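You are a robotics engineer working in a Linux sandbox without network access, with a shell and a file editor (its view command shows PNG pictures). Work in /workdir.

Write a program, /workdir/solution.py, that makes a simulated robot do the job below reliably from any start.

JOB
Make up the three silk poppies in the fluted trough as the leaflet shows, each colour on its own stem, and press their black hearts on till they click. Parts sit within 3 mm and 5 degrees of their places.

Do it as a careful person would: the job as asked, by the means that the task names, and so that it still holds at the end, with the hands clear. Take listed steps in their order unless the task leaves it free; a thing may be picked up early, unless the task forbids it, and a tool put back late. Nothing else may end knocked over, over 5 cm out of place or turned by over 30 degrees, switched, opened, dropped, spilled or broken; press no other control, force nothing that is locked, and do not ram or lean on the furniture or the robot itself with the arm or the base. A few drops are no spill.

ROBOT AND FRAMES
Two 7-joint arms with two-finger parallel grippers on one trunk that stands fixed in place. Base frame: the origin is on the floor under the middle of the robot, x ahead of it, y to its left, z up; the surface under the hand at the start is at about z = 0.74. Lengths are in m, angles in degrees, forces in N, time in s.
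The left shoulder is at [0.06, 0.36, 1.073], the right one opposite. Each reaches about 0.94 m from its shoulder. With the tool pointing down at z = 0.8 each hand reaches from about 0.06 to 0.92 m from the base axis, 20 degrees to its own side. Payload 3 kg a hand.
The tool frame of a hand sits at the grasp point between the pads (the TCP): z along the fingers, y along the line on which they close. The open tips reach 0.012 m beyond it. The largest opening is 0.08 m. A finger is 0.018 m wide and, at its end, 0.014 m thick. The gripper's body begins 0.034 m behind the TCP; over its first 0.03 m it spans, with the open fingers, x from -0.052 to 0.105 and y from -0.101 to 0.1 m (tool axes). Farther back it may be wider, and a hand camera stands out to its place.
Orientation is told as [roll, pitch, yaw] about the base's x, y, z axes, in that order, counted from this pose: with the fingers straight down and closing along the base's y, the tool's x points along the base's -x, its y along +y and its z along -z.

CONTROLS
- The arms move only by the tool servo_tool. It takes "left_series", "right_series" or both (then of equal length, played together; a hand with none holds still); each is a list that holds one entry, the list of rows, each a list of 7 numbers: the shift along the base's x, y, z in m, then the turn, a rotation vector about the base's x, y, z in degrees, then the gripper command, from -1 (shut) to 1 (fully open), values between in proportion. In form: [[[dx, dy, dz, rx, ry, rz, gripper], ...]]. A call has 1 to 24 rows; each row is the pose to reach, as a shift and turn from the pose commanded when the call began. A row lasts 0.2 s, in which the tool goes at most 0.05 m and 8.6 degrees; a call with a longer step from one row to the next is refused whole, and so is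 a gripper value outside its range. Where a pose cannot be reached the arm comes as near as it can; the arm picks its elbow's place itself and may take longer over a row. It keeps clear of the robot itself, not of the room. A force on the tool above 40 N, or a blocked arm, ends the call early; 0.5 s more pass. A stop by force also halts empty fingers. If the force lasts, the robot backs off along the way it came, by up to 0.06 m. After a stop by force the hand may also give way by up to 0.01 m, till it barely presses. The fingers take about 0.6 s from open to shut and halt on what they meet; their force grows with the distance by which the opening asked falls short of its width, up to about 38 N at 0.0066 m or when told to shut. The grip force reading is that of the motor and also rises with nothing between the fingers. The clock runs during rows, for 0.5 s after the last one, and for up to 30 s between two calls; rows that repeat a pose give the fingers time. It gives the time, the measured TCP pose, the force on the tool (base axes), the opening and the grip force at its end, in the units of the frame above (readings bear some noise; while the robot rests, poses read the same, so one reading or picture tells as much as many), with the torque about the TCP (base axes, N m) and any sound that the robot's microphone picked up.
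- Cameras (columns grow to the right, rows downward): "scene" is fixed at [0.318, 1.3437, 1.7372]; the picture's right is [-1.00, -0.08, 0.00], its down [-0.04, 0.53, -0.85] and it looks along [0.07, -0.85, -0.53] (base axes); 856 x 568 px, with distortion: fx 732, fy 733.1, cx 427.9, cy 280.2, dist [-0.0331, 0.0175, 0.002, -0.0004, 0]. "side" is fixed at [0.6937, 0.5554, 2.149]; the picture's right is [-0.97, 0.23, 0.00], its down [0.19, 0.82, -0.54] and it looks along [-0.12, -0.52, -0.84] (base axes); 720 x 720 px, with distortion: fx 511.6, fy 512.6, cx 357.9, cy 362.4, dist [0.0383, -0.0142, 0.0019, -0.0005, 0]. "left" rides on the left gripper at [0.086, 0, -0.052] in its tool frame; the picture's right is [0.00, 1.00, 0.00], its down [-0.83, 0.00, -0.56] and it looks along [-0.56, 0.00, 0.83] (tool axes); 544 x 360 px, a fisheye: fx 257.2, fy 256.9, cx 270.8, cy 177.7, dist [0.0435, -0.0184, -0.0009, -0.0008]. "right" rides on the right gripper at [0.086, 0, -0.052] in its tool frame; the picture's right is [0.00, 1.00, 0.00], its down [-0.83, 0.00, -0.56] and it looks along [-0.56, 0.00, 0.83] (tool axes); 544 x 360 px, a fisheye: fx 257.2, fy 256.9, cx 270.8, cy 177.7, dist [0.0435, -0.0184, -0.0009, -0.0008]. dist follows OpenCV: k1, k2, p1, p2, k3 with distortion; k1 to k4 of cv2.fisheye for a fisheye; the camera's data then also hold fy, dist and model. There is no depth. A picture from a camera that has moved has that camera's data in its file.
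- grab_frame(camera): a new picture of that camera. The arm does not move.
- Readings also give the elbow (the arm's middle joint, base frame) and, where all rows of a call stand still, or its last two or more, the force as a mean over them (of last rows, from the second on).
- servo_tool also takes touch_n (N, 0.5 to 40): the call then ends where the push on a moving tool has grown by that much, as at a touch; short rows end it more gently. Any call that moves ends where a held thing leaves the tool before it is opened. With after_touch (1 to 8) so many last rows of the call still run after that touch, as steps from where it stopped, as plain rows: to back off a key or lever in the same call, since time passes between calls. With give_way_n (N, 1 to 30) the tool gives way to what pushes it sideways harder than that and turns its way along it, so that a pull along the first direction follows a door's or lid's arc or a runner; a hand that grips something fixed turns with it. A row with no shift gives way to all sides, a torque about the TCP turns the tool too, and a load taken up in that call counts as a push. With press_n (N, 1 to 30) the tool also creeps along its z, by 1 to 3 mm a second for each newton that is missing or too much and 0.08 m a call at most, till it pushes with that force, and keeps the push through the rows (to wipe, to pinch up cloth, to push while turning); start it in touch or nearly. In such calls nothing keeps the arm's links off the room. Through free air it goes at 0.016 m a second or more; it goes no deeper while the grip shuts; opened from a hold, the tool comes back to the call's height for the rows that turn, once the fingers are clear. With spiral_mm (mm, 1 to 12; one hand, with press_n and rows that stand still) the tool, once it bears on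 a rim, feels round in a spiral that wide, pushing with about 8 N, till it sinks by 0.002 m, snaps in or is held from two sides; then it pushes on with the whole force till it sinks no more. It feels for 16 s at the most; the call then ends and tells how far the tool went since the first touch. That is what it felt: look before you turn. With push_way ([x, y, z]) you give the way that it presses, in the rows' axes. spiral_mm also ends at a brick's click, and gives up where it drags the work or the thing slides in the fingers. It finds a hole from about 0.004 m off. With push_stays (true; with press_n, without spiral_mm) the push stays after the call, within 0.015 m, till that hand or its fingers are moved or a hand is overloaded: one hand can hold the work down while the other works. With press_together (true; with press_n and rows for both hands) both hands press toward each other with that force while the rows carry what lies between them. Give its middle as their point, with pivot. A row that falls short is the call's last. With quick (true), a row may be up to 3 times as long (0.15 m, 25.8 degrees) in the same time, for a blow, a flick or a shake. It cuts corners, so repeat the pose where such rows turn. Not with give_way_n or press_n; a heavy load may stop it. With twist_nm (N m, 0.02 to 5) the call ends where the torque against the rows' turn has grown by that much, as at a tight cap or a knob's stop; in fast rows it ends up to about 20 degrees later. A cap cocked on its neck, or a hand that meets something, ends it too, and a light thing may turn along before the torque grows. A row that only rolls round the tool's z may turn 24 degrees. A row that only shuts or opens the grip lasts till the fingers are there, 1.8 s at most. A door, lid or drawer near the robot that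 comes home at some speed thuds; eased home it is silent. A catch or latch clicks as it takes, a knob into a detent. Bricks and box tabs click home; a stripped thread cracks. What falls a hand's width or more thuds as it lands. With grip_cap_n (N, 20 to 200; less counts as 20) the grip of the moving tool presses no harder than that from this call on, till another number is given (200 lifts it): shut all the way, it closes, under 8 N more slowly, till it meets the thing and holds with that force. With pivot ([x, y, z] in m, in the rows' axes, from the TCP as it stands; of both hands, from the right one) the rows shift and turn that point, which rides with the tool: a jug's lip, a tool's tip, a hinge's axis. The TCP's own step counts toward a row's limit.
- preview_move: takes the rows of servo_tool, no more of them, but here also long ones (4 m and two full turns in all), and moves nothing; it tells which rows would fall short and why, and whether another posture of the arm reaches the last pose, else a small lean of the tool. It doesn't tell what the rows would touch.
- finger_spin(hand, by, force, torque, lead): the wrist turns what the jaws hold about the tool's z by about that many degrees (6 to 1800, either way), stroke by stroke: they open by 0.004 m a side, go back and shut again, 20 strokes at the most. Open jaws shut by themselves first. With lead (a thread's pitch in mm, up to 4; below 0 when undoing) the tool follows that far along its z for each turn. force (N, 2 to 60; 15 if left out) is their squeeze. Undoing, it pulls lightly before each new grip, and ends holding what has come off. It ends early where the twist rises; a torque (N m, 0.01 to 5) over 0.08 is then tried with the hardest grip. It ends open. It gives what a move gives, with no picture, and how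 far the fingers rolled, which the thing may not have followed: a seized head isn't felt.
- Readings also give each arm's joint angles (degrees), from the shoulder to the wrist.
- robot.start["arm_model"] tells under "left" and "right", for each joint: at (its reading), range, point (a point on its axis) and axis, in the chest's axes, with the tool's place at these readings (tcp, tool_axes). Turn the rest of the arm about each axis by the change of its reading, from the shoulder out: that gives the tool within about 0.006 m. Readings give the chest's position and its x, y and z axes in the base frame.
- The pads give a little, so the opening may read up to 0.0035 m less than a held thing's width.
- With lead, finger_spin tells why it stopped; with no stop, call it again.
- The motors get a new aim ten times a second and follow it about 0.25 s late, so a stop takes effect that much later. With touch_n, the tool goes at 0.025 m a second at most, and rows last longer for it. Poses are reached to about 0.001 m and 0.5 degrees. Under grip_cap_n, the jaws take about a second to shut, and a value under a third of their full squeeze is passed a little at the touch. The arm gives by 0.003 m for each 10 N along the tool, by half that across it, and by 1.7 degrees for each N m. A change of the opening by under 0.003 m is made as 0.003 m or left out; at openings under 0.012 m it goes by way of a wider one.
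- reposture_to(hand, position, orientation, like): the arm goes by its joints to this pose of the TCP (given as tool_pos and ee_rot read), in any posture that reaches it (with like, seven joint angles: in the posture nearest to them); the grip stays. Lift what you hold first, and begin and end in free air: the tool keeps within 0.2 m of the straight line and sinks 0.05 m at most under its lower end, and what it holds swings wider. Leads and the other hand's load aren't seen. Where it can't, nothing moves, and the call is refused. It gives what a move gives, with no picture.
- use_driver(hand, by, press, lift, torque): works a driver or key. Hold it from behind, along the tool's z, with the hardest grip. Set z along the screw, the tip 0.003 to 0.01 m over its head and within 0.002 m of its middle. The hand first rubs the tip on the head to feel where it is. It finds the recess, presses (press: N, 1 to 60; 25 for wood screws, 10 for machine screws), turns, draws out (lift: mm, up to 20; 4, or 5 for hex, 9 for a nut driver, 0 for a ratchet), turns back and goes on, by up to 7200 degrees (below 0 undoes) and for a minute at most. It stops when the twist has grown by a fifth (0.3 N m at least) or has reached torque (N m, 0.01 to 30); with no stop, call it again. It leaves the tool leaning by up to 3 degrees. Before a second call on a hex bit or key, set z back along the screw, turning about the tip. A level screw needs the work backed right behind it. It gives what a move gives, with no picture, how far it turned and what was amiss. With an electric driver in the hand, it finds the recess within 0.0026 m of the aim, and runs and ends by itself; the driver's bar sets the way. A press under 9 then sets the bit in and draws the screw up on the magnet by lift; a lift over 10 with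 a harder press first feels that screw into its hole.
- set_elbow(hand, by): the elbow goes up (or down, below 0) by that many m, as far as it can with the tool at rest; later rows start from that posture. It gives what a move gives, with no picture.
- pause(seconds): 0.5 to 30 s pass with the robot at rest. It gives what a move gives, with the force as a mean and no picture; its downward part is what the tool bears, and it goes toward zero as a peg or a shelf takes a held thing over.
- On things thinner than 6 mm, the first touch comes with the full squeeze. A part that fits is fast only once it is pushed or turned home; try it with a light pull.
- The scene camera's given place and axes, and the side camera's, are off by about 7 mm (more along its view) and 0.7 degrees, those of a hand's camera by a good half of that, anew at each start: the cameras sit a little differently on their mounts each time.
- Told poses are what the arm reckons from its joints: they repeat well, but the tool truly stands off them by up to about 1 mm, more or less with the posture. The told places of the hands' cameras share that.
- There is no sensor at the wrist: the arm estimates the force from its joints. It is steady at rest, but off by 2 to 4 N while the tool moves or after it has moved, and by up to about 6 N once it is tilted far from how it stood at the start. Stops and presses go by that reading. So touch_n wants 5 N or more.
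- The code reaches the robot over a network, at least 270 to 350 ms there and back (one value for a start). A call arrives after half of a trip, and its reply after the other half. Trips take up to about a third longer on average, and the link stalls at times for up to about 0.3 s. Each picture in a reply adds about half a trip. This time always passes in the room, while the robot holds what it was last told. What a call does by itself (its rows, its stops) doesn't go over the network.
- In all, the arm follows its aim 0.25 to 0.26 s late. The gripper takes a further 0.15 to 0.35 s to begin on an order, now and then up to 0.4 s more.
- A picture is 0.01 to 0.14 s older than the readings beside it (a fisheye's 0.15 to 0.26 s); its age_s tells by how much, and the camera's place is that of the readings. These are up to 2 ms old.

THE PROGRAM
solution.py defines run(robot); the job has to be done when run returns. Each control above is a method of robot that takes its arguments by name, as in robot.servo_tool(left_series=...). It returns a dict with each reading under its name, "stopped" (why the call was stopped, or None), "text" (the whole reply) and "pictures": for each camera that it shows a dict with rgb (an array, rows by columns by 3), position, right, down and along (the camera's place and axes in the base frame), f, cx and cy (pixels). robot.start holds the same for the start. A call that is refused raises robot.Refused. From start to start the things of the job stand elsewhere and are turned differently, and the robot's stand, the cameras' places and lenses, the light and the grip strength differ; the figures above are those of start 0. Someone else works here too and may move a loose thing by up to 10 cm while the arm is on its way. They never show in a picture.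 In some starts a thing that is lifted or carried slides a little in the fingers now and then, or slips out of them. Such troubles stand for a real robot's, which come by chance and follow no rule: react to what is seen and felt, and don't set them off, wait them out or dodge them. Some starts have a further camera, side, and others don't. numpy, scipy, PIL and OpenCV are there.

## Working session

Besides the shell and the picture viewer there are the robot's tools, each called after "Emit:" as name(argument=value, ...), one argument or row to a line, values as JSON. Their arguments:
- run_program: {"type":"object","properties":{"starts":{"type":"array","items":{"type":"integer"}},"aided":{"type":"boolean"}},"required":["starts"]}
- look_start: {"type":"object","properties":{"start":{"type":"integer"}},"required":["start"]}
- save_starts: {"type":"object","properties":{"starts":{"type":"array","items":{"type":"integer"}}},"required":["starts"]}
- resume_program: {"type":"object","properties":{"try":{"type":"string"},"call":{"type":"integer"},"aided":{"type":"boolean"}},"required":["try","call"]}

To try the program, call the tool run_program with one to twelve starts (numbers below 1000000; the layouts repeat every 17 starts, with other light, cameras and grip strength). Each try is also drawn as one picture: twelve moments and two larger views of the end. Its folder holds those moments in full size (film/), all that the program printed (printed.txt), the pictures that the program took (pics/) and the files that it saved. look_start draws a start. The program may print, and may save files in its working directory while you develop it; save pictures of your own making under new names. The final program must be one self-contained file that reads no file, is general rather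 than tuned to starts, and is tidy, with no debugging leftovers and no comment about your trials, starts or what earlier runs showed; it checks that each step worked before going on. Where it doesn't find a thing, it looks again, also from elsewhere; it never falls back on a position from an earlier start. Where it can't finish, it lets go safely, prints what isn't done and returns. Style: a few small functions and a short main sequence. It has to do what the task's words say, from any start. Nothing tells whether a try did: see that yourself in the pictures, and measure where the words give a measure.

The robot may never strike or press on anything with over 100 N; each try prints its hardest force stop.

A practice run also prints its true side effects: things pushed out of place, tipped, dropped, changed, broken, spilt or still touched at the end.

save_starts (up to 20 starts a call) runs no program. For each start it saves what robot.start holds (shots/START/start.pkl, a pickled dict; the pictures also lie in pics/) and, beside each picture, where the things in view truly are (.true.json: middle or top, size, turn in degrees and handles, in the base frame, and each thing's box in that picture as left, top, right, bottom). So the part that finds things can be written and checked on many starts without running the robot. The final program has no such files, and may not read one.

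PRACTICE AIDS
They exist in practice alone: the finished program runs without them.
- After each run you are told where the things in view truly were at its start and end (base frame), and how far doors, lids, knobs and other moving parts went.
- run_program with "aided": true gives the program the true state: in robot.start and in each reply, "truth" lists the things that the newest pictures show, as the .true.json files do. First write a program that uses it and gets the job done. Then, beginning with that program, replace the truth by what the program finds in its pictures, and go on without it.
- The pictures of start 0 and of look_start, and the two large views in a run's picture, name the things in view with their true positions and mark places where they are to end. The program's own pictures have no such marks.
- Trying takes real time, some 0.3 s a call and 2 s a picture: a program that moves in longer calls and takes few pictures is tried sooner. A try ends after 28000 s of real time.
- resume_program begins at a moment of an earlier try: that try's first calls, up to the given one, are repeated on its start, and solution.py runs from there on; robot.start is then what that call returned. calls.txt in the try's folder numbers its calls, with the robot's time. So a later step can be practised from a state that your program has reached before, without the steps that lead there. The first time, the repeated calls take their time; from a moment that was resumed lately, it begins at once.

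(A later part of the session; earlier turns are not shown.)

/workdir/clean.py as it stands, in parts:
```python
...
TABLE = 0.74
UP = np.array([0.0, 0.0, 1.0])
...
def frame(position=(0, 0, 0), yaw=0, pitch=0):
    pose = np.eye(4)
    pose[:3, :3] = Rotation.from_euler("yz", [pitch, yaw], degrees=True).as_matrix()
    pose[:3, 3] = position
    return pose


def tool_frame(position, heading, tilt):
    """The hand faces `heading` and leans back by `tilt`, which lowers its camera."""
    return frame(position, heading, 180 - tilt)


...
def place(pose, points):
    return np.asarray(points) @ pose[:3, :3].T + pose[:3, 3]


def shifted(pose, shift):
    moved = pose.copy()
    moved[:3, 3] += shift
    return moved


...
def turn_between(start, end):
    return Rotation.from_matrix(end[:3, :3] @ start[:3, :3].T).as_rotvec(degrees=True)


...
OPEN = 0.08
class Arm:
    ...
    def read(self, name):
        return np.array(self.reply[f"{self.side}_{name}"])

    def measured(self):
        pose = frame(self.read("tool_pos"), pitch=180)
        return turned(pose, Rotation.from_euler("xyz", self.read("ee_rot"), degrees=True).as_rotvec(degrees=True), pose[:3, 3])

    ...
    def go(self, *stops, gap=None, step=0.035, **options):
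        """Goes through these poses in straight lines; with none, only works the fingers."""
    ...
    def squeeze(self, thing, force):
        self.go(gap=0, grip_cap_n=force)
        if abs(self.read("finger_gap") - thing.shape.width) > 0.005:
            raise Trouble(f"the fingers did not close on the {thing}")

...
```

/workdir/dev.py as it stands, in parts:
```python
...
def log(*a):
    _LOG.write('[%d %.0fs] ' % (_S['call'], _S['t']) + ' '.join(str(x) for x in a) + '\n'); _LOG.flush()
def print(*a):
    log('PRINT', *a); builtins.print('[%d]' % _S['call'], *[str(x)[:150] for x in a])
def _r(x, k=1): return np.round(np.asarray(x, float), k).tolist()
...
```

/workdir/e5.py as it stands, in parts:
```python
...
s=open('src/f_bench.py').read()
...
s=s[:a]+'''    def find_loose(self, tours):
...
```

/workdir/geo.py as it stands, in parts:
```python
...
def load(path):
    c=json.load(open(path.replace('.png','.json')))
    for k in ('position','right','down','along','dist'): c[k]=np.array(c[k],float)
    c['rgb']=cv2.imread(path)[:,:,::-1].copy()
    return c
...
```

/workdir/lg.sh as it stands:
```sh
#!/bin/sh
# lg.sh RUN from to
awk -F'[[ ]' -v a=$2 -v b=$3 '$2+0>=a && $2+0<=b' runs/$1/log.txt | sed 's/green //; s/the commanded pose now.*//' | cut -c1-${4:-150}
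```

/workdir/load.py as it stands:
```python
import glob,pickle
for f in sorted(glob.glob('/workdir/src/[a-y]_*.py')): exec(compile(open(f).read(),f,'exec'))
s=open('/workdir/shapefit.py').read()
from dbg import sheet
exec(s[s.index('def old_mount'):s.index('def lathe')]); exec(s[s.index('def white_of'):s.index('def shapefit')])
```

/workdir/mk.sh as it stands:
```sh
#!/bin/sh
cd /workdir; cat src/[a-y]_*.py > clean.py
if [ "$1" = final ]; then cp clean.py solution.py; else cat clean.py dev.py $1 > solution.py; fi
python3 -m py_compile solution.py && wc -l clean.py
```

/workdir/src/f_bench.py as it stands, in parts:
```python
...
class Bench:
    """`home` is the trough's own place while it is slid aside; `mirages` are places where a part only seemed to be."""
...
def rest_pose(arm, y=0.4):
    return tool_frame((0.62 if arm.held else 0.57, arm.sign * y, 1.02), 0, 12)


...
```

Emit:
run_program(
  starts=[17,22,27,30,31,33],
)

```text
start 17: the program ran to its end; ended at 1634 s after 819 calls; force stops 0; side effects: none; picture: runs/034_start17/film.png
truly, at the start (base frame, m): fluted trough middle [0.754, -0.054, 0.767], turned -71.0 degrees; short stem middle [0.86, 0.198, 0.812], turned -90.0 degrees; leaf pair middle [0.802, 0.16, 0.748], turned -65.0 degrees; flower calyx middle [0.645, 0.033, 0.744], turned -36.0 degrees; wide petal ring middle [0.875, -0.28, 0.748], turned -72.0 degrees; small petal cup middle [0.784, -0.439, 0.751], turned -49.0 degrees; long stem middle [0.86, 0.299, 0.842], turned -90.0 degrees; leaf pair middle [0.784, 0.252, 0.748], turned -49.0 degrees; flower calyx middle [0.642, 0.237, 0.744], turned -45.0 degrees; wide petal ring middle [0.774, -0.328, 0.748], turned -58.0 degrees; small petal cup middle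 [0.626, -0.242, 0.751], turned -56.0 degrees; medium stem middle [0.86, 0.247, 0.827], turned -90.0 degrees; leaf pair middle [0.851, 0.37, 0.748], turned 28.0 degrees; flower calyx middle [0.686, 0.237, 0.744], turned -30.0 degrees; wide petal ring middle [0.882, -0.156, 0.748], turned -39.0 degrees; small petal cup middle [0.582, -0.315, 0.751], turned -9.0 degrees
truly, at the end (base frame, m): fluted trough middle [0.731, 0.021, 0.767], turned -72.0 degrees; short stem middle [0.704, 0.102, 0.826], turned -107.0 degrees; leaf pair middle [0.731, 0.021, 0.854], turned -47.0 degrees; flower calyx middle [0.757, -0.059, 0.901], turned -18.0 degrees; wide petal ring middle [0.704, 0.102, 0.884], turned -143.0 degrees; small petal cup middle [0.704, 0.102, 0.892], turned -110.0 degrees; long stem middle [0.731, 0.021, 0.856], turned -117.0 degrees; leaf pair middle [0.757, -0.06, 0.842], turned -46.0 degrees; flower calyx middle [0.731, 0.021, 0.931], turned -68.0 degrees; wide petal ring middle [0.731, 0.021, 0.944], turned -70.0 degrees; small petal cup middle [0.731, 0.021, 0.952], turned -35.0 degrees; medium stem middle [0.757, -0.06, 0.841], turned 175.0 degrees; leaf pair middle [0.704, 0.102, 0.83], turned -46.0 degrees; flower calyx middle [0.704, 0.102, 0.871], turned -39.0 degrees; wide petal ring middle [0.757, -0.059, 0.914], turned -71.0 degrees; small petal cup middle [0.757, -0.059, 0.922], turned 37.0 degrees
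[202] the leaves of the red poppy: the green leaves is not where it was
[326] the ring of the blue poppy: the left arm fell short
[330] the ring of the blue poppy: the left arm fell short
[687] the heart of the red poppy: the yellow tip for heart is not where it was
[703] the heart of the red poppy: the yellow tip for heart is not where it was
[720] the heart of the red poppy: the yellow tip for heart is not where it was
[737] the heart of the red poppy: the yellow tip for heart is not where it was
[751] the heart of the red poppy: the yellow tip for heart is not where it was
[766] the heart of the red poppy: the yellow tip for heart is not where it was
[781] the heart of the red poppy: the yellow tip for heart is not where it was
[797] the heart of the red poppy: the yellow tip for heart is not where it was
[812] the heart of the red poppy: the yellow tip for heart is not where it was
[812] Not done: the heart of the red poppy, and what comes after it.
calls 819 sim 1634.2 real 1880 me lo sh le T5 _ le _ le ca ca ca SLIDE _ ri ri ri cu cuX cu(1.2,0) cu he L3 CLICK L4 CLICK L2 he L1 CLICK L1 _

start 22: the program ran to its end; ended at 2355 s after 1212 calls; force stops 0; side effects: none; picture: runs/034_start22/film.png
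truly, at the start (base frame, m): fluted trough middle [0.721, -0.039, 0.767], turned -87.0 degrees; short stem middle [0.86, 0.198, 0.812], turned -90.0 degrees; leaf pair middle [0.808, 0.081, 0.748], turned -69.0 degrees; flower calyx middle [0.655, 0.184, 0.744], turned -92.0 degrees; wide petal ring middle [0.815, -0.313, 0.748], turned -75.0 degrees; small petal cup middle [0.692, -0.405, 0.751], turned -89.0 degrees; long stem middle [0.86, 0.299, 0.842], turned -90.0 degrees; leaf pair middle [0.785, 0.22, 0.748], turned -17.0 degrees; flower calyx middle [0.569, 0.168, 0.744], turned -19.0 degrees; wide petal ring middle [0.853, -0.422, 0.748], turned -19.0 degrees; small petal cup middle [0.584, -0.208, 0.751], turned -48.0 degrees; medium stem middle [0.86, 0.247, 0.827], turned -90.0 degrees; leaf pair middle [0.785, 0.352, 0.748], turned 25.0 degrees; flower calyx middle [0.648, 0.274, 0.744], turned -30.0 degrees; wide petal ring middle [0.874, -0.193, 0.748], turned 27.0 degrees; small petal cup middle [0.699, -0.346, 0.751], turned -15.0 degrees
truly, at the end (base frame, m): fluted trough middle [0.717, -0.041, 0.767], turned -83.0 degrees; short stem middle [0.708, 0.044, 0.826], turned -115.0 degrees; leaf pair middle [0.708, 0.044, 0.83], turned -59.0 degrees; flower calyx middle [0.72, -0.039, 0.931], turned -105.0 degrees; wide petal ring middle [0.709, 0.045, 0.884], turned 132.0 degrees; small petal cup middle [0.71, 0.046, 0.892], turned 169.0 degrees; long stem middle [0.718, -0.04, 0.856], turned -180.0 degrees; leaf pair middle [0.728, -0.124, 0.842], turned -47.0 degrees; flower calyx middle [0.729, -0.122, 0.901], turned -38.0 degrees; wide petal ring middle [0.72, -0.039, 0.944], turned 62.0 degrees; small petal cup middle [0.721, -0.039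, 0.952], turned -48.0 degrees; medium stem middle [0.728, -0.124, 0.841], turned 180.0 degrees; leaf pair middle [0.719, -0.04, 0.854], turned 123.0 degrees; flower calyx middle [0.709, 0.044, 0.872], turned -89.0 degrees; wide petal ring middle [0.73, -0.122, 0.914], turned 59.0 degrees; small petal cup middle [0.73, -0.121, 0.922], turned -46.0 degrees
[164] the leaves of the red poppy: the left arm fell short
[168] the leaves of the red poppy: the left arm fell short
[311] the ring of the blue poppy: the trough was in the way and has been slid aside
[332] the ring of the blue poppy: the trough was in the way and has been slid aside
[356] the ring of the blue poppy: the trough was in the way and has been slid aside
[446] the ring of the red poppy: the red ring sits too badly in the fingers
[479] the ring of the red poppy: the red ring sits too badly in the fingers
[638] the cup of the red poppy: the red cup sits too badly in the fingers
[928] sliding the trough back: the left arm fell short
[932] sliding the trough back: the left arm fell short
[952] sliding the trough back: the left arm fell short
[955] sliding the trough back: the left arm fell short
[974] sliding the trough back: the left arm fell short
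[978] sliding the trough back: the left arm fell short
[1161] Not done: the blue poppy is not quite straight.
calls 1212 sim 2354.9 real 2495 me lo sh le T12 le SLIDE le T-7 ca ca ca(-1.2,0) SLIDE SLIDE SLIDE ri ri _ _ _ _ _ ri cu cu _ cu he L1 CLICK L1 he L1 CLICK L0 P23 L6 CLICK L1 P9 L1 P-5 L0 P-7 L5 CLICK L1 he L1 CLICK L1 SLIDE SLIDE SLIDE SLIDE L2 P-26 L2 P10 L2 P-8 L2 P9 L2 P-10 L3 P10 L2 P-8 L2 P10 L2 P-9 L2 P8 L2 P-9 L3 P11 L5 CLICK L1 L4 CLICK L1

start 27: the program ran to its end; ended at 1667 s after 926 calls; force stops 0; side effects: none; picture: runs/034_start27/film.png
truly, at the start (base frame, m): fluted trough middle [0.751, -0.034, 0.767], turned -101.0 degrees; short stem middle [0.86, 0.198, 0.812], turned -90.0 degrees; leaf pair middle [0.877, 0.026, 0.748], turned -68.0 degrees; flower calyx middle [0.692, 0.12, 0.744], turned -93.0 degrees; wide petal ring middle [0.797, -0.326, 0.748], turned -92.0 degrees; small petal cup middle [0.72, -0.436, 0.751], turned -38.0 degrees; long stem middle [0.86, 0.299, 0.842], turned -90.0 degrees; leaf pair middle [0.768, 0.218, 0.748], turned -19.0 degrees; flower calyx middle [0.607, 0.203, 0.744], turned -22.0 degrees; wide petal ring middle [0.823, -0.43, 0.748], turned -7.0 degrees; small petal cup middle [0.713, -0.262, 0.751], turned -54.0 degrees; medium stem middle [0.86, 0.247, 0.827], turned -90.0 degrees; leaf pair middle [0.829, 0.378, 0.748], turned -2.0 degrees; flower calyx middle [0.747, 0.264, 0.744], turned 14.0 degrees; wide petal ring middle [0.855, -0.224, 0.748], turned 7.0 degrees; small petal cup middle [0.594, -0.286, 0.751], turned 15.0 degrees
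truly, at the end (base frame, m): fluted trough middle [0.749, -0.036, 0.767], turned -103.0 degrees; short stem middle [0.768, 0.047, 0.826], turned -128.0 degrees; leaf pair middle [0.768, 0.047, 0.83], turned -77.0 degrees; flower calyx middle [0.749, -0.036, 0.931], turned -110.0 degrees; wide petal ring middle [0.768, 0.047, 0.884], turned 114.0 degrees; small petal cup middle [0.768, 0.047, 0.892], turned -68.0 degrees; long stem middle [0.749, -0.036, 0.856], turned -114.0 degrees; leaf pair middle [0.732, -0.117, 0.842], turned -80.0 degrees; flower calyx middle [0.768, 0.047, 0.871], turned -40.0 degrees; wide petal ring middle [0.749, -0.036, 0.944], turned 113.0 degrees; small petal cup middle [0.749, -0.036, 0.952], turned 150.0 degrees; medium stem middle [0.732, -0.117, 0.841], turned 156.0 degrees; leaf pair middle [0.749, -0.035, 0.854], turned -79.0 degrees; flower calyx middle [0.733, -0.116, 0.901], turned -50.0 degrees; wide petal ring middle [0.734, -0.115, 0.914], turned -31.0 degrees; small petal cup middle [0.734, -0.115, 0.922], turned 77.0 degrees
[174] the leaves of the red poppy: the left arm fell short
[178] the leaves of the red poppy: the left arm fell short
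[747] sliding the trough back: the left arm fell short
[752] sliding the trough back: the left arm fell short
[771] sliding the trough back: the left arm fell short
[774] sliding the trough back: the left arm fell short
[792] sliding the trough back: the left arm fell short
[795] sliding the trough back: the left arm fell short
calls 926 sim 1667.2 real 1942 me lo sh le T-6 le T5 SLIDE _ le ca(-1.2,0) ca ca(-1.2,0) ri ri ri cu cu(1.2,0) cu he L2 CLICK L1 he(-1.2,0) L10 CLICK L5 CLICK L1 P-67 L4 CLICK L1 P-14 L2 he L3 CLICK L2 P-3 L2 SLIDE SLIDE SLIDE SLIDE L4 CLICK L4 CLICK L4 CLICK L4 CLICK L2 L9 CLICK L2 L3

start 30: the program ran to its end; ended at 1028 s after 387 calls; force stops 0; side effects: none; picture: runs/034_start30/film.png
truly, at the start (base frame, m): fluted trough middle [0.757, -0.04, 0.767], turned -94.0 degrees; short stem middle [0.86, 0.198, 0.812], turned -90.0 degrees; leaf pair middle [0.843, 0.087, 0.748], turned -93.0 degrees; flower calyx middle [0.648, 0.153, 0.744], turned -62.0 degrees; wide petal ring middle [0.798, -0.306, 0.748], turned -85.0 degrees; small petal cup middle [0.714, -0.462, 0.751], turned -108.0 degrees; long stem middle [0.86, 0.299, 0.842], turned -90.0 degrees; leaf pair middle [0.796, 0.186, 0.748], turned -34.0 degrees; flower calyx middle [0.614, 0.223, 0.744], turned -43.0 degrees; wide petal ring middle [0.897, -0.447, 0.748], turned -58.0 degrees; small petal cup middle [0.652, -0.214, 0.751], turned -21.0 degrees; medium stem middle [0.86, 0.247, 0.827], turned -90.0 degrees; leaf pair middle [0.838, 0.369, 0.748], turned 4.0 degrees; flower calyx middle [0.678, 0.258, 0.744], turned -31.0 degrees; wide petal ring middle [0.802, -0.227, 0.748], turned -7.0 degrees; small petal cup middle [0.761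, -0.377, 0.751], turned 18.0 degrees
truly, at the end (base frame, m): fluted trough middle [0.757, -0.04, 0.767], turned -94.0 degrees; short stem middle [0.762, 0.045, 0.826], turned -118.0 degrees; leaf pair middle [0.843, 0.087, 0.748], turned -93.0 degrees; flower calyx middle [0.648, 0.153, 0.744], turned -62.0 degrees; wide petal ring middle [0.798, -0.306, 0.748], turned -85.0 degrees; small petal cup middle [0.714, -0.462, 0.751], turned -108.0 degrees; long stem middle [0.756, -0.04, 0.856], turned -112.0 degrees; leaf pair middle [0.75, -0.125, 0.842], turned -70.0 degrees; flower calyx middle [0.614, 0.223, 0.744], turned -43.0 degrees; wide petal ring middle [0.897, -0.447, 0.748], turned -58.0 degrees; small petal cup middle [0.652, -0.214, 0.751], turned -21.0 degrees; medium stem middle [0.75, -0.125, 0.841], turned 172.0 degrees; leaf pair middle [0.615, -0.049, 0.747], turned 55.0 degrees; flower calyx middle [0.678, 0.258, 0.744], turned -31.0 degrees; wide petal ring middle [0.802, -0.227, 0.748], turned -7.0 degrees; small petal cup middle [0.761, -0.377, 0.751], turned 18.0 degrees
[161] the leaves of the cream poppy: the left arm stopped: stopped in row 9 (left hand): the held thing left the tool; the commanded pose is now the measure
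[209] the leaves of the cream poppy: there is no room to take the green leaves to its place
[238] the leaves of the cream poppy: there is no room to take the green leaves to its place
[259] the leaves of the cream poppy: there is no room to take the green leaves to its place
[287] the leaves of the cream poppy: there is no room to take the green leaves to its place
[316] the leaves of the cream poppy: there is no room to take the green leaves to its place
[331] the leaves of the cream poppy: the left hand has no clear way
[356] the leaves of the cream poppy: there is no room to take the green leaves to its place
[385] the leaves of the cream poppy: there is no room to take the green leaves to its place
[385] Not done: the leaves of the cream poppy, and what comes after it.
calls 387 sim 1027.9 real 2182 me lo sh le T10 _ E0 E2 _ E1 E0 E1 E1 E0 E1 E0 E1 E0 E1 E0 E1

start 31: the program ran to its end; ended at 1651 s after 927 calls; force stops 0; side effects: none; picture: runs/034_start31/film.png
truly, at the start (base frame, m): fluted trough middle [0.727, -0.051, 0.767], turned -102.0 degrees; short stem middle [0.86, 0.198, 0.812], turned -90.0 degrees; leaf pair middle [0.862, 0.083, 0.748], turned -40.0 degrees; flower calyx middle [0.604, 0.075, 0.744], turned -36.0 degrees; wide petal ring middle [0.767, -0.321, 0.748], turned -65.0 degrees; small petal cup middle [0.572, -0.418, 0.751], turned -70.0 degrees; long stem middle [0.86, 0.299, 0.842], turned -90.0 degrees; leaf pair middle [0.744, 0.205, 0.748], turned -48.0 degrees; flower calyx middle [0.787, 0.108, 0.744], turned -30.0 degrees; wide petal ring middle [0.749, -0.447, 0.748], turned 0.0 degrees; small petal cup middle [0.604, -0.194, 0.751], turned -16.0 degrees; medium stem middle [0.86,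 0.247, 0.827], turned -90.0 degrees; leaf pair middle [0.779, 0.283, 0.748], turned 3.0 degrees; flower calyx middle [0.682, 0.304, 0.744], turned -5.0 degrees; wide petal ring middle [0.856, -0.151, 0.748], turned -7.0 degrees; small petal cup middle [0.78, -0.218, 0.751], turned -2.0 degrees
truly, at the end (base frame, m): fluted trough middle [0.724, -0.052, 0.767], turned -104.0 degrees; short stem middle [0.745, 0.03, 0.826], turned -135.0 degrees; leaf pair middle [0.744, 0.03, 0.83], turned -80.0 degrees; flower calyx middle [0.725, -0.051, 0.931], turned -33.0 degrees; wide petal ring middle [0.745, 0.03, 0.884], turned -177.0 degrees; small petal cup middle [0.745, 0.03, 0.892], turned -143.0 degrees; long stem middle [0.724, -0.052, 0.856], turned -118.0 degrees; leaf pair middle [0.725, -0.052, 0.854], turned -80.0 degrees; flower calyx middle [0.744, 0.03, 0.871], turned 19.0 degrees; wide petal ring middle [0.725, -0.051, 0.944], turned 40.0 degrees; small petal cup middle [0.724, -0.051, 0.952], turned 3.0 degrees; medium stem middle [0.704, -0.135, 0.841], turned 156.0 degrees; leaf pair middle [0.704, -0.135, 0.842], turned -77.0 degrees; flower calyx middle [0.703, -0.135, 0.901], turned -83.0 degrees; wide petal ring middle [0.703, -0.135, 0.914], turned -34.0 degrees; small petal cup middle [0.703, -0.135, 0.922], turned -71.0 degrees
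[272] the ring of the blue poppy: the trough was in the way and has been slid aside
[665] Not done: the blue poppy is not quite straight.
[777] sliding the trough back: the left arm fell short
[782] sliding the trough back: the left arm fell short
calls 927 sim 1650.9 real 1847 me lo sh le le le T-6 ca ca ca SLIDE ri ri ri cu cu cu(-1.2,0) heX he L6 CLICK L4 CLICK L8 CLICK L2 P-11 L2 P-17 L2 P-9 L2 P-9 L2 P-9 L2 P-8 L2 P-9 L2 P-9 L2 P-8 he L6 CLICK L1 he L4 CLICK L0 SLIDE SLIDE L6 CLICK L2 L10 CLICK L3 CLICK L4 CLICK L6 CLICK L4 CLICK L1 L2

start 33: the program ran to its end; ended at 1492 s after 792 calls; force stops 0; side effects: none; picture: runs/034_start33/film.png
truly, at the start (base frame, m): fluted trough middle [0.743, -0.048, 0.767], turned -86.0 degrees; short stem middle [0.86, 0.198, 0.812], turned -90.0 degrees; leaf pair middle [0.651, 0.064, 0.748], turned -74.0 degrees; flower calyx middle [0.675, 0.19, 0.744], turned -40.0 degrees; wide petal ring middle [0.88, -0.234, 0.748], turned -57.0 degrees; small petal cup middle [0.706, -0.401, 0.751], turned -66.0 degrees; long stem middle [0.86, 0.299, 0.842], turned -90.0 degrees; leaf pair middle [0.631, 0.253, 0.748], turned -57.0 degrees; flower calyx middle [0.795, 0.206, 0.744], turned -54.0 degrees; wide petal ring middle [0.788, -0.349, 0.748], turned -32.0 degrees; small petal cup middle [0.653, -0.21, 0.751], turned -12.0 degrees; medium stem middle [0.86, 0.247, 0.827], turned -90.0 degrees; leaf pair middle [0.776, 0.371, 0.748], turned -7.0 degrees; flower calyx middle [0.719, 0.178, 0.744], turned -27.0 degrees; wide petal ring middle [0.846, -0.146, 0.748], turned -12.0 degrees; small petal cup middle [0.75, -0.269, 0.751], turned 5.0 degrees
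truly, at the end (base frame, m): fluted trough middle [0.566, 0.395, 0.864], turned 178.0 degrees; short stem middle [0.626, 0.393, 0.947], turned -101.0 degrees; leaf pair middle [0.638, 0.392, 0.946], turned -92.0 degrees; flower calyx middle [0.671, 0.391, 0.946], turned -96.0 degrees; wide petal ring middle [0.684, 0.39, 0.945], turned 145.0 degrees; small petal cup middle [0.692, 0.39, 0.945], turned -98.0 degrees; long stem middle [0.656, 0.392, 0.861], turned -94.0 degrees; leaf pair middle [0.656, 0.392, 0.861], turned 93.0 degrees; flower calyx middle [0.731, 0.39, 0.858], turned -96.0 degrees; wide petal ring middle [0.744, 0.39, 0.858], turned 90.0 degrees; small petal cup middle [0.752, 0.39, 0.858], turned 87.0 degrees; medium stem middle [0.642, 0.391, 0.777], turned -94.0 degrees; leaf pair middle [0.643, 0.391, 0.776], turned 89.0 degrees; flower calyx middle [0.702, 0.388, 0.774], turned 89.0 degrees; wide petal ring middle [0.715, 0.387, 0.774], turned 87.0 degrees; small petal cup middle [0.723, 0.387, 0.774], turned -83.0 degrees
[261] the ring of the blue poppy: the left arm fell short
[264] the ring of the blue poppy: the left arm fell short
[447] the cup of the red poppy: the red cup sits too badly in the fingers
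[655] sliding the trough back: the left arm fell short
[659] sliding the trough back: the left arm fell short
[678] sliding the trough back: the left arm fell short
[681] sliding the trough back: the left arm fell short
[699] sliding the trough back: the left arm fell short
[703] sliding the trough back: the left arm fell short
[724] sliding the trough back: the left arm fell short
[727] sliding the trough back: the left arm fell short
[747] sliding the trough back: the left arm fell short
[747] Not done: sliding the trough back, and what comes after it.
[749] taking the hands clear: the left arm fell short
[762] taking the hands clear: the trough is not to be seen
[775] taking the hands clear: the trough is not to be seen
calls 792 sim 1491.9 real 1847 me lo sh le le le ca ca ca SLIDE ri(1.2,0) ri _ ri cu cu _ cu he L2 CLICK L3 he L10 CLICK L2 he L1 CLICK L1 SLIDE SLIDE SLIDE SLIDE SLIDE
```

```bash
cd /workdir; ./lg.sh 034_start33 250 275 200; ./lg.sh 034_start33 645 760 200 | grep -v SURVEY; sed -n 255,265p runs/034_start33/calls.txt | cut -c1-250
```

```text
[250 455s]    lag 0.1 F [0.1, 1.1, 2.4]
[251 457s]   PECK calyx (0, 0)
[255 462s]   SEAT calyx dz -1.1 share 0.88 yaw err 0.0
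[255 462s] PICK blue ring right [846.4, -146.4, 739.3] y61.6 l0.0 h34 t15 room 0 score 1.3
[255 462s] SLIDE [0.0, 80.0, 0.0] (np.float64(4.608947236941374), 'left', (np.float64(-85.63459419602032), np.float64(44.0)))
[258 497s]   locate foam 1 [742.9, -47.8, 740.0] y-85.7 l0.0 d [0.3, 0.4, -0.0] share 0.78
[261 507s] PRINT the ring of the blue poppy: the left arm fell short
[264 516s] PRINT the ring of the blue poppy: the left arm fell short
[648 1232s]   locate yellow crown 3 [734.4, 110.2, 888.6] y-46.0 l0.0 d [-0.7, -0.1, 3.6] share 0.64
[648 1232s]   LEAN red poppy [0.6, -0.4]
[650 1236s]   SEAT leaves dz -1.9 share 0.74 yaw err -2.6
[650 1236s] SLIDE [3.0, -74.5, 0.0] (np.float64(4.598986711196693), 'left', (np.float64(-86.00471032282229), np.float64(43.99999999999999)))
[652 1241s]   locate foam 1 [740.3, 25.8, 740.0] y-86.0 l0.0 d [0.8, -0.5, 0.0] share 0.80
[655 1250s] PRINT sliding the trough back: the left arm fell short
[658 1257s]    elbow left
[659 1262s] PRINT sliding the trough back: the left arm fell short
[672 1277s] SLIDE [-1.5, -6.1, 0.0] (np.float64(4.6083473148385545), 'left', (np.float64(-85.52224032688697), np.float64(44.0)))
[675 1286s]   locate foam 1 [744.5, -41.7, 740.0] y-85.7 l0.0 d [0.4, 0.4, -0.0] share 0.78
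[678 1294s] PRINT sliding the trough back: the left arm fell short
[681 1301s] PRINT sliding the trough back: the left arm fell short
[693 1315s] SLIDE [-1.5, -6.1, 0.0] (np.float64(4.6083473148385545), 'left', (np.float64(-85.52224032688697), np.float64(44.0)))
[694 1321s]    elbow left
[696 1324s]   locate foam 1 [743.7, -43.4, 740.0] y-85.4 l0.0 d [-0.4, -1.2, 0.0] share 0.79
[699 1332s] PRINT sliding the trough back: the left arm fell short
[702 1336s]    elbow left
[703 1340s] PRINT sliding the trough back: the left arm fell short
[706 1344s]    elbow left
[711 1350s]    elbow left
[718 1359s] SLIDE [-1.5, -6.1, 0.0] (np.float64(4.6083473148385545), 'left', (np.float64(-85.52224032688697), np.float64(44.0)))
[721 1368s]   locate foam 1 [743.3, -41.9, 740.0] y-85.2 l0.0 d [-0.8, 0.2, 0.0] share 0.77
[724 1375s] PRINT sliding the trough back: the left arm fell short
[727 1383s] PRINT sliding the trough back: the left arm fell short
[732 1389s]    elbow left
[741 1400s] SLIDE [-1.5, -6.1, 0.0] (np.float64(4.6083473148385545), 'left', (np.float64(-85.52224032688697), np.float64(44.0)))
[744 1410s]   locate foam 1 [743.2, -41.8, 740.0] y-85.3 l0.0 d [-0.9, 0.3, 0.0] share 0.81
[747 1417s] PRINT sliding the trough back: the left arm fell short
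[747 1417s] PRINT Not done: sliding the trough back, and what comes after it.
[748 1419s]    elbow left
[749 1424s] PRINT taking the hands clear: the left arm fell short
255 462.1 s grab_frame
256 493.2 s servo_tool
257 496.8 s servo_tool
258 497.2 s grab_frame
259 500.6 s servo_tool
260 503.1 s servo_tool
261 507.3 s servo_tool
262 509.8 s servo_tool
263 511.4 s servo_tool
264 515.6 s servo_tool
265 517.0 s servo_tool
```

View /workdir/runs/034_start33/film.png

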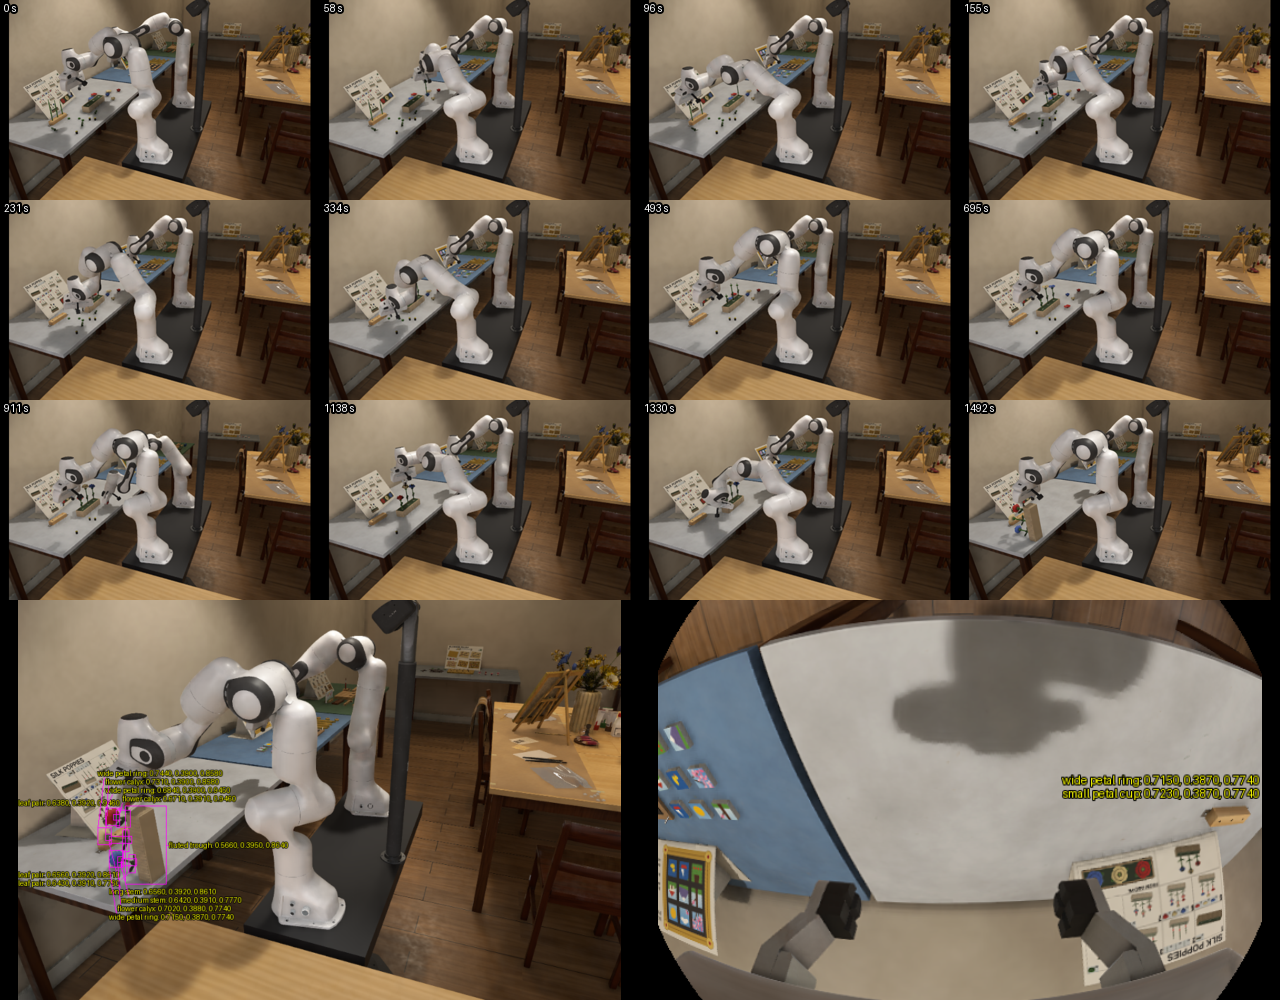

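```bash
cd /workdir && cat > x5.py <<'E'
def _run(robot):
    robot.start.setdefault('chest position', [0, 0, 1.0728])
    b = Bench(robot); arm = b.arms[0]
    def st(tag):
        log(tag, _r(1000 * (arm.measured() - arm.pose)[:3, 3]), _r(turn_between(arm.pose, arm.measured())), 'F', arm.read('ft_force').tolist(), 'M', arm.read('moment').tolist(), 'gap', arm.read('finger_gap'), arm.read('joint angles').tolist())
        log('    ', [l for l in arm.reply['text'].split('\n') if not l.startswith(('left_', 'right_', 'time', 'chest'))])
    b.trough.pose = frame((0.7429, -0.0478, TABLE), -85.7)
    tool = tool_frame(place(b.trough.pose, (-0.116, 0, 0.051)), -85.7, 44)
    st('start'); arm.go(tool @ frame((0, 0, -0.06)), tool, step=0.012); st('down')
    arm.squeeze(b.trough, 20); st('squeezed')
    for d in (0.005, 0.01, 0.02, 0.04, 0.08, 0.075, 0.07, 0.04, 0.0):
        arm.go(shifted(tool, (0, d, 0)), step=0.005); st('slid %g' % d)
    arm.go(gap=OPEN); st('open')
    arm.go(arm.pose @ frame((0, 0, -0.06)), step=0.012); st('back')
    arm.go(tool_frame(arm.pose[:3, 3] + UP * 0.08, -85.7, 44)); st('up')
    arm.go(rest_pose(arm, 0.1)); st('rest')
E
./mk.sh x5.py; python3 -c "
import pickle; s=pickle.load(open('shots/0/start.pkl','rb')); print([j['range'] for j in s['arm_model']['left']['joints']] if 'joints' in s['arm_model']['left'] else s['arm_model']['left'])"
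```

```text
1437 clean.py
{'at': [2.26, -14.05, 4.82, 144.61, 1.54, 49.38, 5.9], 'range': [[-164.0, 164.0], [-99.0, 99.0], [-164.0, 164.0], [6.0, 174.0], [-164.0, 164.0], [-33.0, 179.0], [-209.0, 119.0]], 'point': [[0.06, 0.36, 0.0], [0.06, 0.36, 0.0], [-0.0167, 0.363, 0.3065], [0.0628, 0.353, 0.3265], [0.4059, 0.3151, 0.1393], [0.4059, 0.3151, 0.1393], [0.4935, 0.306, 0.0323]], 'axis': [[0.0, 0.0, -1.0], [0.0394, 0.9992, 0.0], [0.2426, -0.0096, -0.9701], [0.1206, 0.9925, 0.0204], [-0.7553, 0.0784, 0.6507], [0.1033, 0.9947, 0.0], [-0.0004, 0.0001, 1.0]], 'slides': [False, False, False, False, False, False, False], 'tcp': [0.4935, 0.306, -0.0677], 'tool_axes': [[-1.0, 0.0005, -0.0004], [0.0005, 1.0, -0.0001], [0.0004, -0.0001, -1.0]]}
```

Emit:
resume_program(
  try="034_start33",
  call=257,
)

```text
start 33: the program ran to its end; ended at 527 s after 15 calls; force stops 0; side effects: none; picture: runs/035_start33/film.png
truly, at the start (base frame, m): fluted trough middle [0.743, -0.048, 0.767], turned -86.0 degrees; short stem middle [0.86, 0.198, 0.812], turned -90.0 degrees; leaf pair middle [0.651, 0.064, 0.748], turned -74.0 degrees; flower calyx middle [0.675, 0.19, 0.744], turned -40.0 degrees; wide petal ring middle [0.88, -0.234, 0.748], turned -57.0 degrees; small petal cup middle [0.706, -0.401, 0.751], turned -66.0 degrees; long stem middle [0.86, 0.299, 0.842], turned -90.0 degrees; leaf pair middle [0.631, 0.253, 0.748], turned -57.0 degrees; flower calyx middle [0.795, 0.206, 0.744], turned -54.0 degrees; wide petal ring middle [0.788, -0.349, 0.748], turned -32.0 degrees; small petal cup middle [0.653, -0.21, 0.751], turned -12.0 degrees; medium stem middle [0.86, 0.247, 0.827], turned -90.0 degrees; leaf pair middle [0.776, 0.371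, 0.748], turned -7.0 degrees; flower calyx middle [0.719, 0.178, 0.744], turned -27.0 degrees; wide petal ring middle [0.846, -0.146, 0.748], turned -12.0 degrees; small petal cup middle [0.75, -0.269, 0.751], turned 5.0 degrees
truly, at the end (base frame, m): fluted trough middle [0.746, -0.045, 0.767], turned -85.0 degrees; short stem middle [0.738, 0.04, 0.826], turned -105.0 degrees; leaf pair middle [0.739, 0.04, 0.83], turned -62.0 degrees; flower calyx middle [0.739, 0.04, 0.871], turned -129.0 degrees; wide petal ring middle [0.88, -0.234, 0.748], turned -57.0 degrees; small petal cup middle [0.706, -0.401, 0.751], turned -66.0 degrees; long stem middle [0.748, -0.047, 0.856], turned -115.0 degrees; leaf pair middle [0.749, -0.047, 0.854], turned -58.0 degrees; flower calyx middle [0.751, -0.049, 0.931], turned -101.0 degrees; wide petal ring middle [0.788, -0.349, 0.748], turned -32.0 degrees; small petal cup middle [0.653, -0.21, 0.751], turned -12.0 degrees; medium stem middle [0.754, -0.13, 0.841], turned -163.0 degrees; leaf pair middle [0.754, -0.13, 0.842], turned -62.0 degrees; flower calyx middle [0.754, -0.13, 0.901], turned -51.0 degrees; wide petal ring middle [0.846, -0.146, 0.748], turned -12.0 degrees; small petal cup middle [0.75, -0.269, 0.751], turned 5.0 degrees
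calls 15 sim 527.0 real 56
```

```bash
cd /workdir && cut -c1-420 runs/035_start33/log.txt
```

```text
[0 0s] start [0.0, 0.0, 0.0] [0.0, 0.0, 0.0] F [1.7, 0.5, 1.9] M [0.19, 0.11, -0.05] gap 0.0801 [0.4, 38.3, 16.0, 95.8, 48.7, 44.6, -109.2]
[0 0s]      ["left joints allow a turn about the tool's z of: [160.0, -230.0]"]
[1 500s] down [0.6, -0.3, -0.7] [0.1, 0.2, 0.2] F [0.4, 1.5, 3.0] M [0.2, -0.01, 0.06] gap 0.0801 [4.7, 53.6, 16.6, 87.2, 51.2, 37.3, -113.3]
[1 500s]      ["left joints allow a turn about the tool's z of: [150.0, -240.0]"]
[2 502s] squeezed [0.4, -0.3, -0.4] [0.1, 0.2, 0.1] F [1.2, 1.9, 3.3] M [0.1, 0.35, -0.34] gap 0.0679 [4.7, 53.6, 16.6, 87.3, 51.2, 37.3, -113.4]
[2 502s]      ["left joints allow a turn about the tool's z of: [150.0, -240.0]"]
[3 504s] slid 0.005 [0.3, -5.2, -0.4] [-0.0, 0.1, 0.1] F [2.9, -6.1, 3.0] M [0.19, -0.44, 0.25] gap 0.0679 [4.5, 53.6, 16.8, 87.3, 51.2, 37.4, -113.6]
[3 504s]      ["left joints allow a turn about the tool's z of: [150.0, -240.0]"]
[4 505s] slid 0.01 [-0.5, -6.5, -0.5] [-0.1, -0.0, -0.0] F [3.4, -8.8, 3.2] M [0.51, 0.05, -0.06] gap 0.0679 [4.1, 53.3, 16.9, 87.8, 51.3, 37.4, -114.2]
[4 505s]      ["left joints allow a turn about the tool's z of: [150.0, -240.0]"]
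[5 506s] slid 0.02 [-0.8, -5.8, -0.2] [-0.2, -0.0, -0.2] F [0.6, -10.8, 1.4] M [0.3, -0.3, 0.0] gap 0.0679 [3.0, 52.9, 16.9, 88.5, 51.3, 38.0, -115.1]
[5 506s]      ["left joints allow a turn about the tool's z of: [150.0, -240.0]"]
[6 508s] slid 0.04 [-0.8, -5.3, -0.3] [-0.2, 0.1, -0.3] F [-0.2, -7.8, 4.3] M [0.33, -0.16, -0.27] gap 0.0679 [1.2, 52.1, 16.8, 89.7, 51.2, 39.0, -116.4]
[6 508s]      ["left joints allow a turn about the tool's z of: [150.0, -240.0]"]
[7 510s] slid 0.08 [-0.9, -5.0, -0.6] [-0.2, 0.1, -0.3] F [4.2, -6.6, 1.9] M [0.03, 0.01, -0.51] gap 0.0679 [-2.3, 50.8, 16.4, 91.8, 50.8, 41.0, -118.9]
[7 510s]      ["left joints allow a turn about the tool's z of: [150.0, -240.0]"]
[8 512s] slid 0.075 [-0.9, 0.3, -0.5] [-0.0, -0.0, -0.3] F [0.1, 2.2, 2.6] M [0.16, 0.45, -0.64] gap 0.0679 [-2.2, 50.8, 16.3, 91.8, 50.6, 40.9, -118.7]
[8 512s]      ["left joints allow a turn about the tool's z of: [150.0, -240.0]"]
[9 512s] slid 0.07 [-0.0, 4.0, -0.4] [0.1, 0.1, -0.3] F [-3.0, 9.2, 4.9] M [0.13, 0.27, -0.71] gap 0.0679 [-2.0, 50.9, 16.3, 91.5, 50.4, 40.9, -118.3]
[9 512s]      ["left joints allow a turn about the tool's z of: [150.0, -240.0]"]
[10 515s] slid 0.04 [1.3, 2.7, -0.8] [0.2, 0.0, 0.6] F [0.4, 8.5, 3.5] M [0.19, 0.12, 0.11] gap 0.0679 [0.4, 51.9, 17.0, 90.2, 50.8, 38.4, -116.0]
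[10 515s]      ["left joints allow a turn about the tool's z of: [150.0, -240.0]"]
[11 517s] slid 0 [1.8, 3.4, -0.9] [0.2, 0.0, 0.7] F [2.8, 7.2, 2.9] M [0.05, -0.12, -0.02] gap 0.0679 [4.7, 53.4, 16.3, 87.5, 51.8, 37.0, -113.7]
[11 517s]      ["left joints allow a turn about the tool's z of: [150.0, -240.0]"]
[12 520s] open [1.3, 3.3, -0.9] [0.2, 0.0, 0.8] F [1.5, 0.6, 2.2] M [0.11, 0.05, -0.1] gap 0.0801 [4.7, 53.4, 16.4, 87.6, 51.9, 36.9, -113.7]
[12 520s]      ["left joints allow a turn about the tool's z of: [150.0, -240.0]"]
[13 522s] back [0.2, -0.2, 0.0] [0.2, 0.0, 0.3] F [1.2, -1.7, 0.5] M [0.22, -0.04, -0.08] gap 0.0801 [1.0, 46.0, 16.0, 93.5, 51.1, 40.6, -114.0]
[13 522s]      ["left joints allow a turn about the tool's z of: [150.0, -240.0]"]
[14 523s] up [0.3, -0.2, -0.8] [0.3, 0.1, 0.3] F [2.1, -0.5, 1.4] M [0.23, 0.06, -0.05] gap 0.0801 [0.6, 37.4, 15.7, 95.8, 48.6, 45.0, -107.9]
[14 523s]      ["left joints allow a turn about the tool's z of: [160.0, -230.0]"]
[15 527s] rest [0.0, -0.3, -0.1] [-0.1, 0.1, 0.4] F [0.5, 1.8, 1.5] M [-0.15, 0.02, 0.0] gap 0.0801 [47.2, 3.0, -19.3, 126.2, -7.1, 40.7, 33.4]
[15 527s]      ["left joints allow a turn about the tool's z of: [240.0, -80.0]"]
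```

```bash
cd /workdir && ./lg.sh 034_start17 470 705 170 | grep -v "SURVEY\|lag\|elbow" | tail -50; python3 vf.py 034_start17 list | awk '$2>=684 && $2<=690'
```

```text
[541 1073s] PICK black heart right [559.3, 31.0, 739.7] y0.6 l0.0 h41 t15 room 24 score 26.4
[547 1095s]   locate black heart 3 [557.1, 32.5, 740.0] y0.6 l0.0 d [-2.3, 1.5, 0.3] share 0.86
[551 1100s]   grip black heart 1 [-0.2, 0.0, -27.1] rot[-0.1, -0.0, -40.1] d [-0.0, 0.0, 0.1] share 0.97 gap 13.3 sag 0.4
[552 1102s]  DROP [759.1, -60.6, 919.5] y15.9 l0.0 h56 t15 room 23
[558 1111s]   grip black heart 3 [-0.1, -0.0, -27.1] rot[-0.1, -0.0, -40.1] d [0.0, -0.0, -0.1] share 0.96 gap 13.3 sag 0.0
[558 1111s]   locate deep tip for heart 3 [756.9, -60.3, 924.7] y0.0 l0.0 d [-2.2, 0.3, 0.7] share 0.43
[560 1113s]   grip black heart 4 [-0.1, -0.0, -27.2] rot[-0.1, -0.1, -40.1] d [0.0, -0.0, -0.0] share 0.81 gap 13.3 sag 0.0
[560 1113s]   locate deep tip for heart 4 [757.0, -60.1, 924.2] y0.0 l0.0 d [-2.1, 0.5, 0.2] share 0.37
[562 1116s]   PECK black heart (0, 0)
[566 1122s]   SEAT black heart dz 3.7 share 0.94 yaw err 0.0
[572 1129s]   locate yellow crown 3 [756.6, -58.5, 919.6] y15.9 l0.0 d [-0.4, 1.5, 4.6] share 0.76
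[572 1129s]   LEAN blue poppy [-2.5, 2.0]
[583 1144s]    ! None ['heard: snap'] [-0.6, -1.2, 0.4] [1.2, -1.1, 12.3]
[585 1148s]   PRESS True [-2.5, 2.0, 0.0] h72 t0
[591 1154s]   locate yellow crown 3 [756.0, -58.2, 918.2] y15.9 l0.0 d [-0.6, 0.3, 3.2] share 0.76
[591 1154s]   LEAN blue poppy [-3.1, 2.4]
[601 1169s]   PRESS True [-3.1, 2.4, 0.0] h72 t0
[607 1175s]   locate yellow crown 3 [757.3, -59.0, 918.5] y15.9 l0.0 d [1.3, -0.8, 3.5] share 0.86
[607 1175s]   LEAN blue poppy [-1.9, 1.6]
[609 1180s]   SEAT leaves dz -0.1 share 0.77 yaw err 1.5
[609 1180s] PICK black heart left [643.0, 361.9, 740.0] y-0.4 l0.0 h-0 t15 room 24 score 26.5
[617 1206s]   locate black heart 3 [643.0, 362.8, 739.7] y-0.4 l0.0 d [0.0, 0.9, -0.3] share 0.87
[621 1211s]   grip black heart 1 [-0.8, -0.0, -26.8] rot[-0.2, -0.0, -0.1] d [0.0, 0.0, 0.0] share 0.96 gap 13.4 sag -0.1
[622 1213s]  DROP [732.4, 20.1, 949.5] y-28.1 l0.0 h-28 t15 room 24
[628 1222s]   grip black heart 3 [-0.7, -0.0, -26.8] rot[-0.2, -0.1, -0.1] d [0.0, 0.0, -0.0] share 0.95 gap 13.4 sag -0.3
[628 1222s]   locate deep tip for heart 3 [731.6, 19.8, 953.2] y0.0 l0.0 d [-0.8, -0.3, -0.8] share 0.66
[630 1225s]   grip black heart 4 [-0.7, -0.0, -26.8] rot[-0.2, -0.1, -0.1] d [0.0, 0.0, -0.0] share 0.80 gap 13.4 sag -0.3
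[630 1225s]   locate deep tip for heart 4 [731.7, 19.9, 953.3] y0.0 l0.0 d [-0.7, -0.3, -0.7] share 0.55
[632 1228s]   PECK black heart (0, 0)
[636 1233s]   SEAT black heart dz 3.5 share 0.74 yaw err 0.0
[642 1240s]   locate yellow crown 3 [731.5, 19.1, 948.5] y-28.1 l0.0 d [-0.2, -0.8, 3.5] share 0.66
[642 1240s]   LEAN cream poppy [-0.9, -1.1]
[654 1256s]    ! None ['heard: snap'] [0.4, -0.3, 19.8] [0.7, -0.2, -0.1]
[656 1260s]   PRESS True [-0.0, -0.0, 0.0] h-28 t0
[662 1266s]   locate yellow crown 3 [731.3, 20.5, 948.4] y-28.1 l0.0 d [-0.2, 1.4, 3.4] share 0.66
[662 1266s]   LEAN cream poppy [-1.1, 0.4]
[664 1270s]   SEAT leaves dz -0.5 share 0.85 yaw err 0.5
[664 1270s] PICK black heart left [648.0, 141.0, 739.9] y-0.8 l0.0 h-45 t30 room 9 score 10.1
[673 1298s]   locate black heart 3 [645.5, 141.7, 740.2] y-0.8 l0.0 d [-2.5, 0.7, 0.3] share 0.85
[677 1303s]   grip black heart 1 [0.3, 0.1, -27.8] rot[0.4, 0.0, 44.0] d [-0.0, 0.0, -0.4] share 0.74 gap 13.1 sag -0.3
[678 1305s]  DROP [706.1, 101.0, 889.5] y7.9 l0.0 h-36 t30 room 21
[685 1314s]   grip black heart 3 [0.2, 0.2, -27.9] rot[0.4, 0.2, 44.0] d [-0.0, 0.0, -0.1] share 0.82 gap 13.1 sag -0.1
[685 1314s]   locate yellow tip for heart 3 [705.3, 100.6, 891.7] y0.0 l0.0 d [-0.8, -0.5, -2.3] share 0.29
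[687 1316s]   grip black heart 4 [0.3, 0.2, -27.9] rot[0.5, -0.1, 44.0] d [-0.0, 0.0, -0.0] share 0.79 gap 13.1 sag -0.1
[687 1316s] PRINT the heart of the red poppy: the yellow tip for heart is not where it was
[695 1330s]  DROP [706.1, 101.0, 889.5] y7.9 l0.0 h-36 t30 room 21
[701 1350s]   grip black heart 3 [0.4, 0.2, -27.9] rot[0.5, -0.1, 44.0] d [-0.0, 0.0, -0.0] share 0.80 gap 13.1 sag -0.1
[701 1350s]   locate yellow tip for heart 3 [704.5, 101.0, 893.5] y0.0 l0.0 d [-1.5, -0.1, -0.5] share 0.26
[703 1353s]   grip black heart 4 [0.3, 0.2, -27.9] rot[0.5, -0.0, 44.0] d [-0.0, -0.0, -0.0] share 0.75 gap 13.1 sag -0.1
[703 1353s] PRINT the heart of the red poppy: the yellow tip for heart is not where it was
294 685 feel_grip heart [681, 683, 685] 0.82
295 685 after_slide heart [681, 683, 685] 0.68
296 685 after_slide heart [681, 683, 685] 0.72
297 685 locate tip for heart [681, 683, 685] 0.29
298 687 feel_grip heart [681, 683, 685, 687] 0.79
299 687 after_slide heart [681, 683, 685, 687] 0.67
300 687 after_slide heart [681, 683, 685, 687] 0.68
301 687 locate tip for heart [681, 683, 685, 687] 0.24
```

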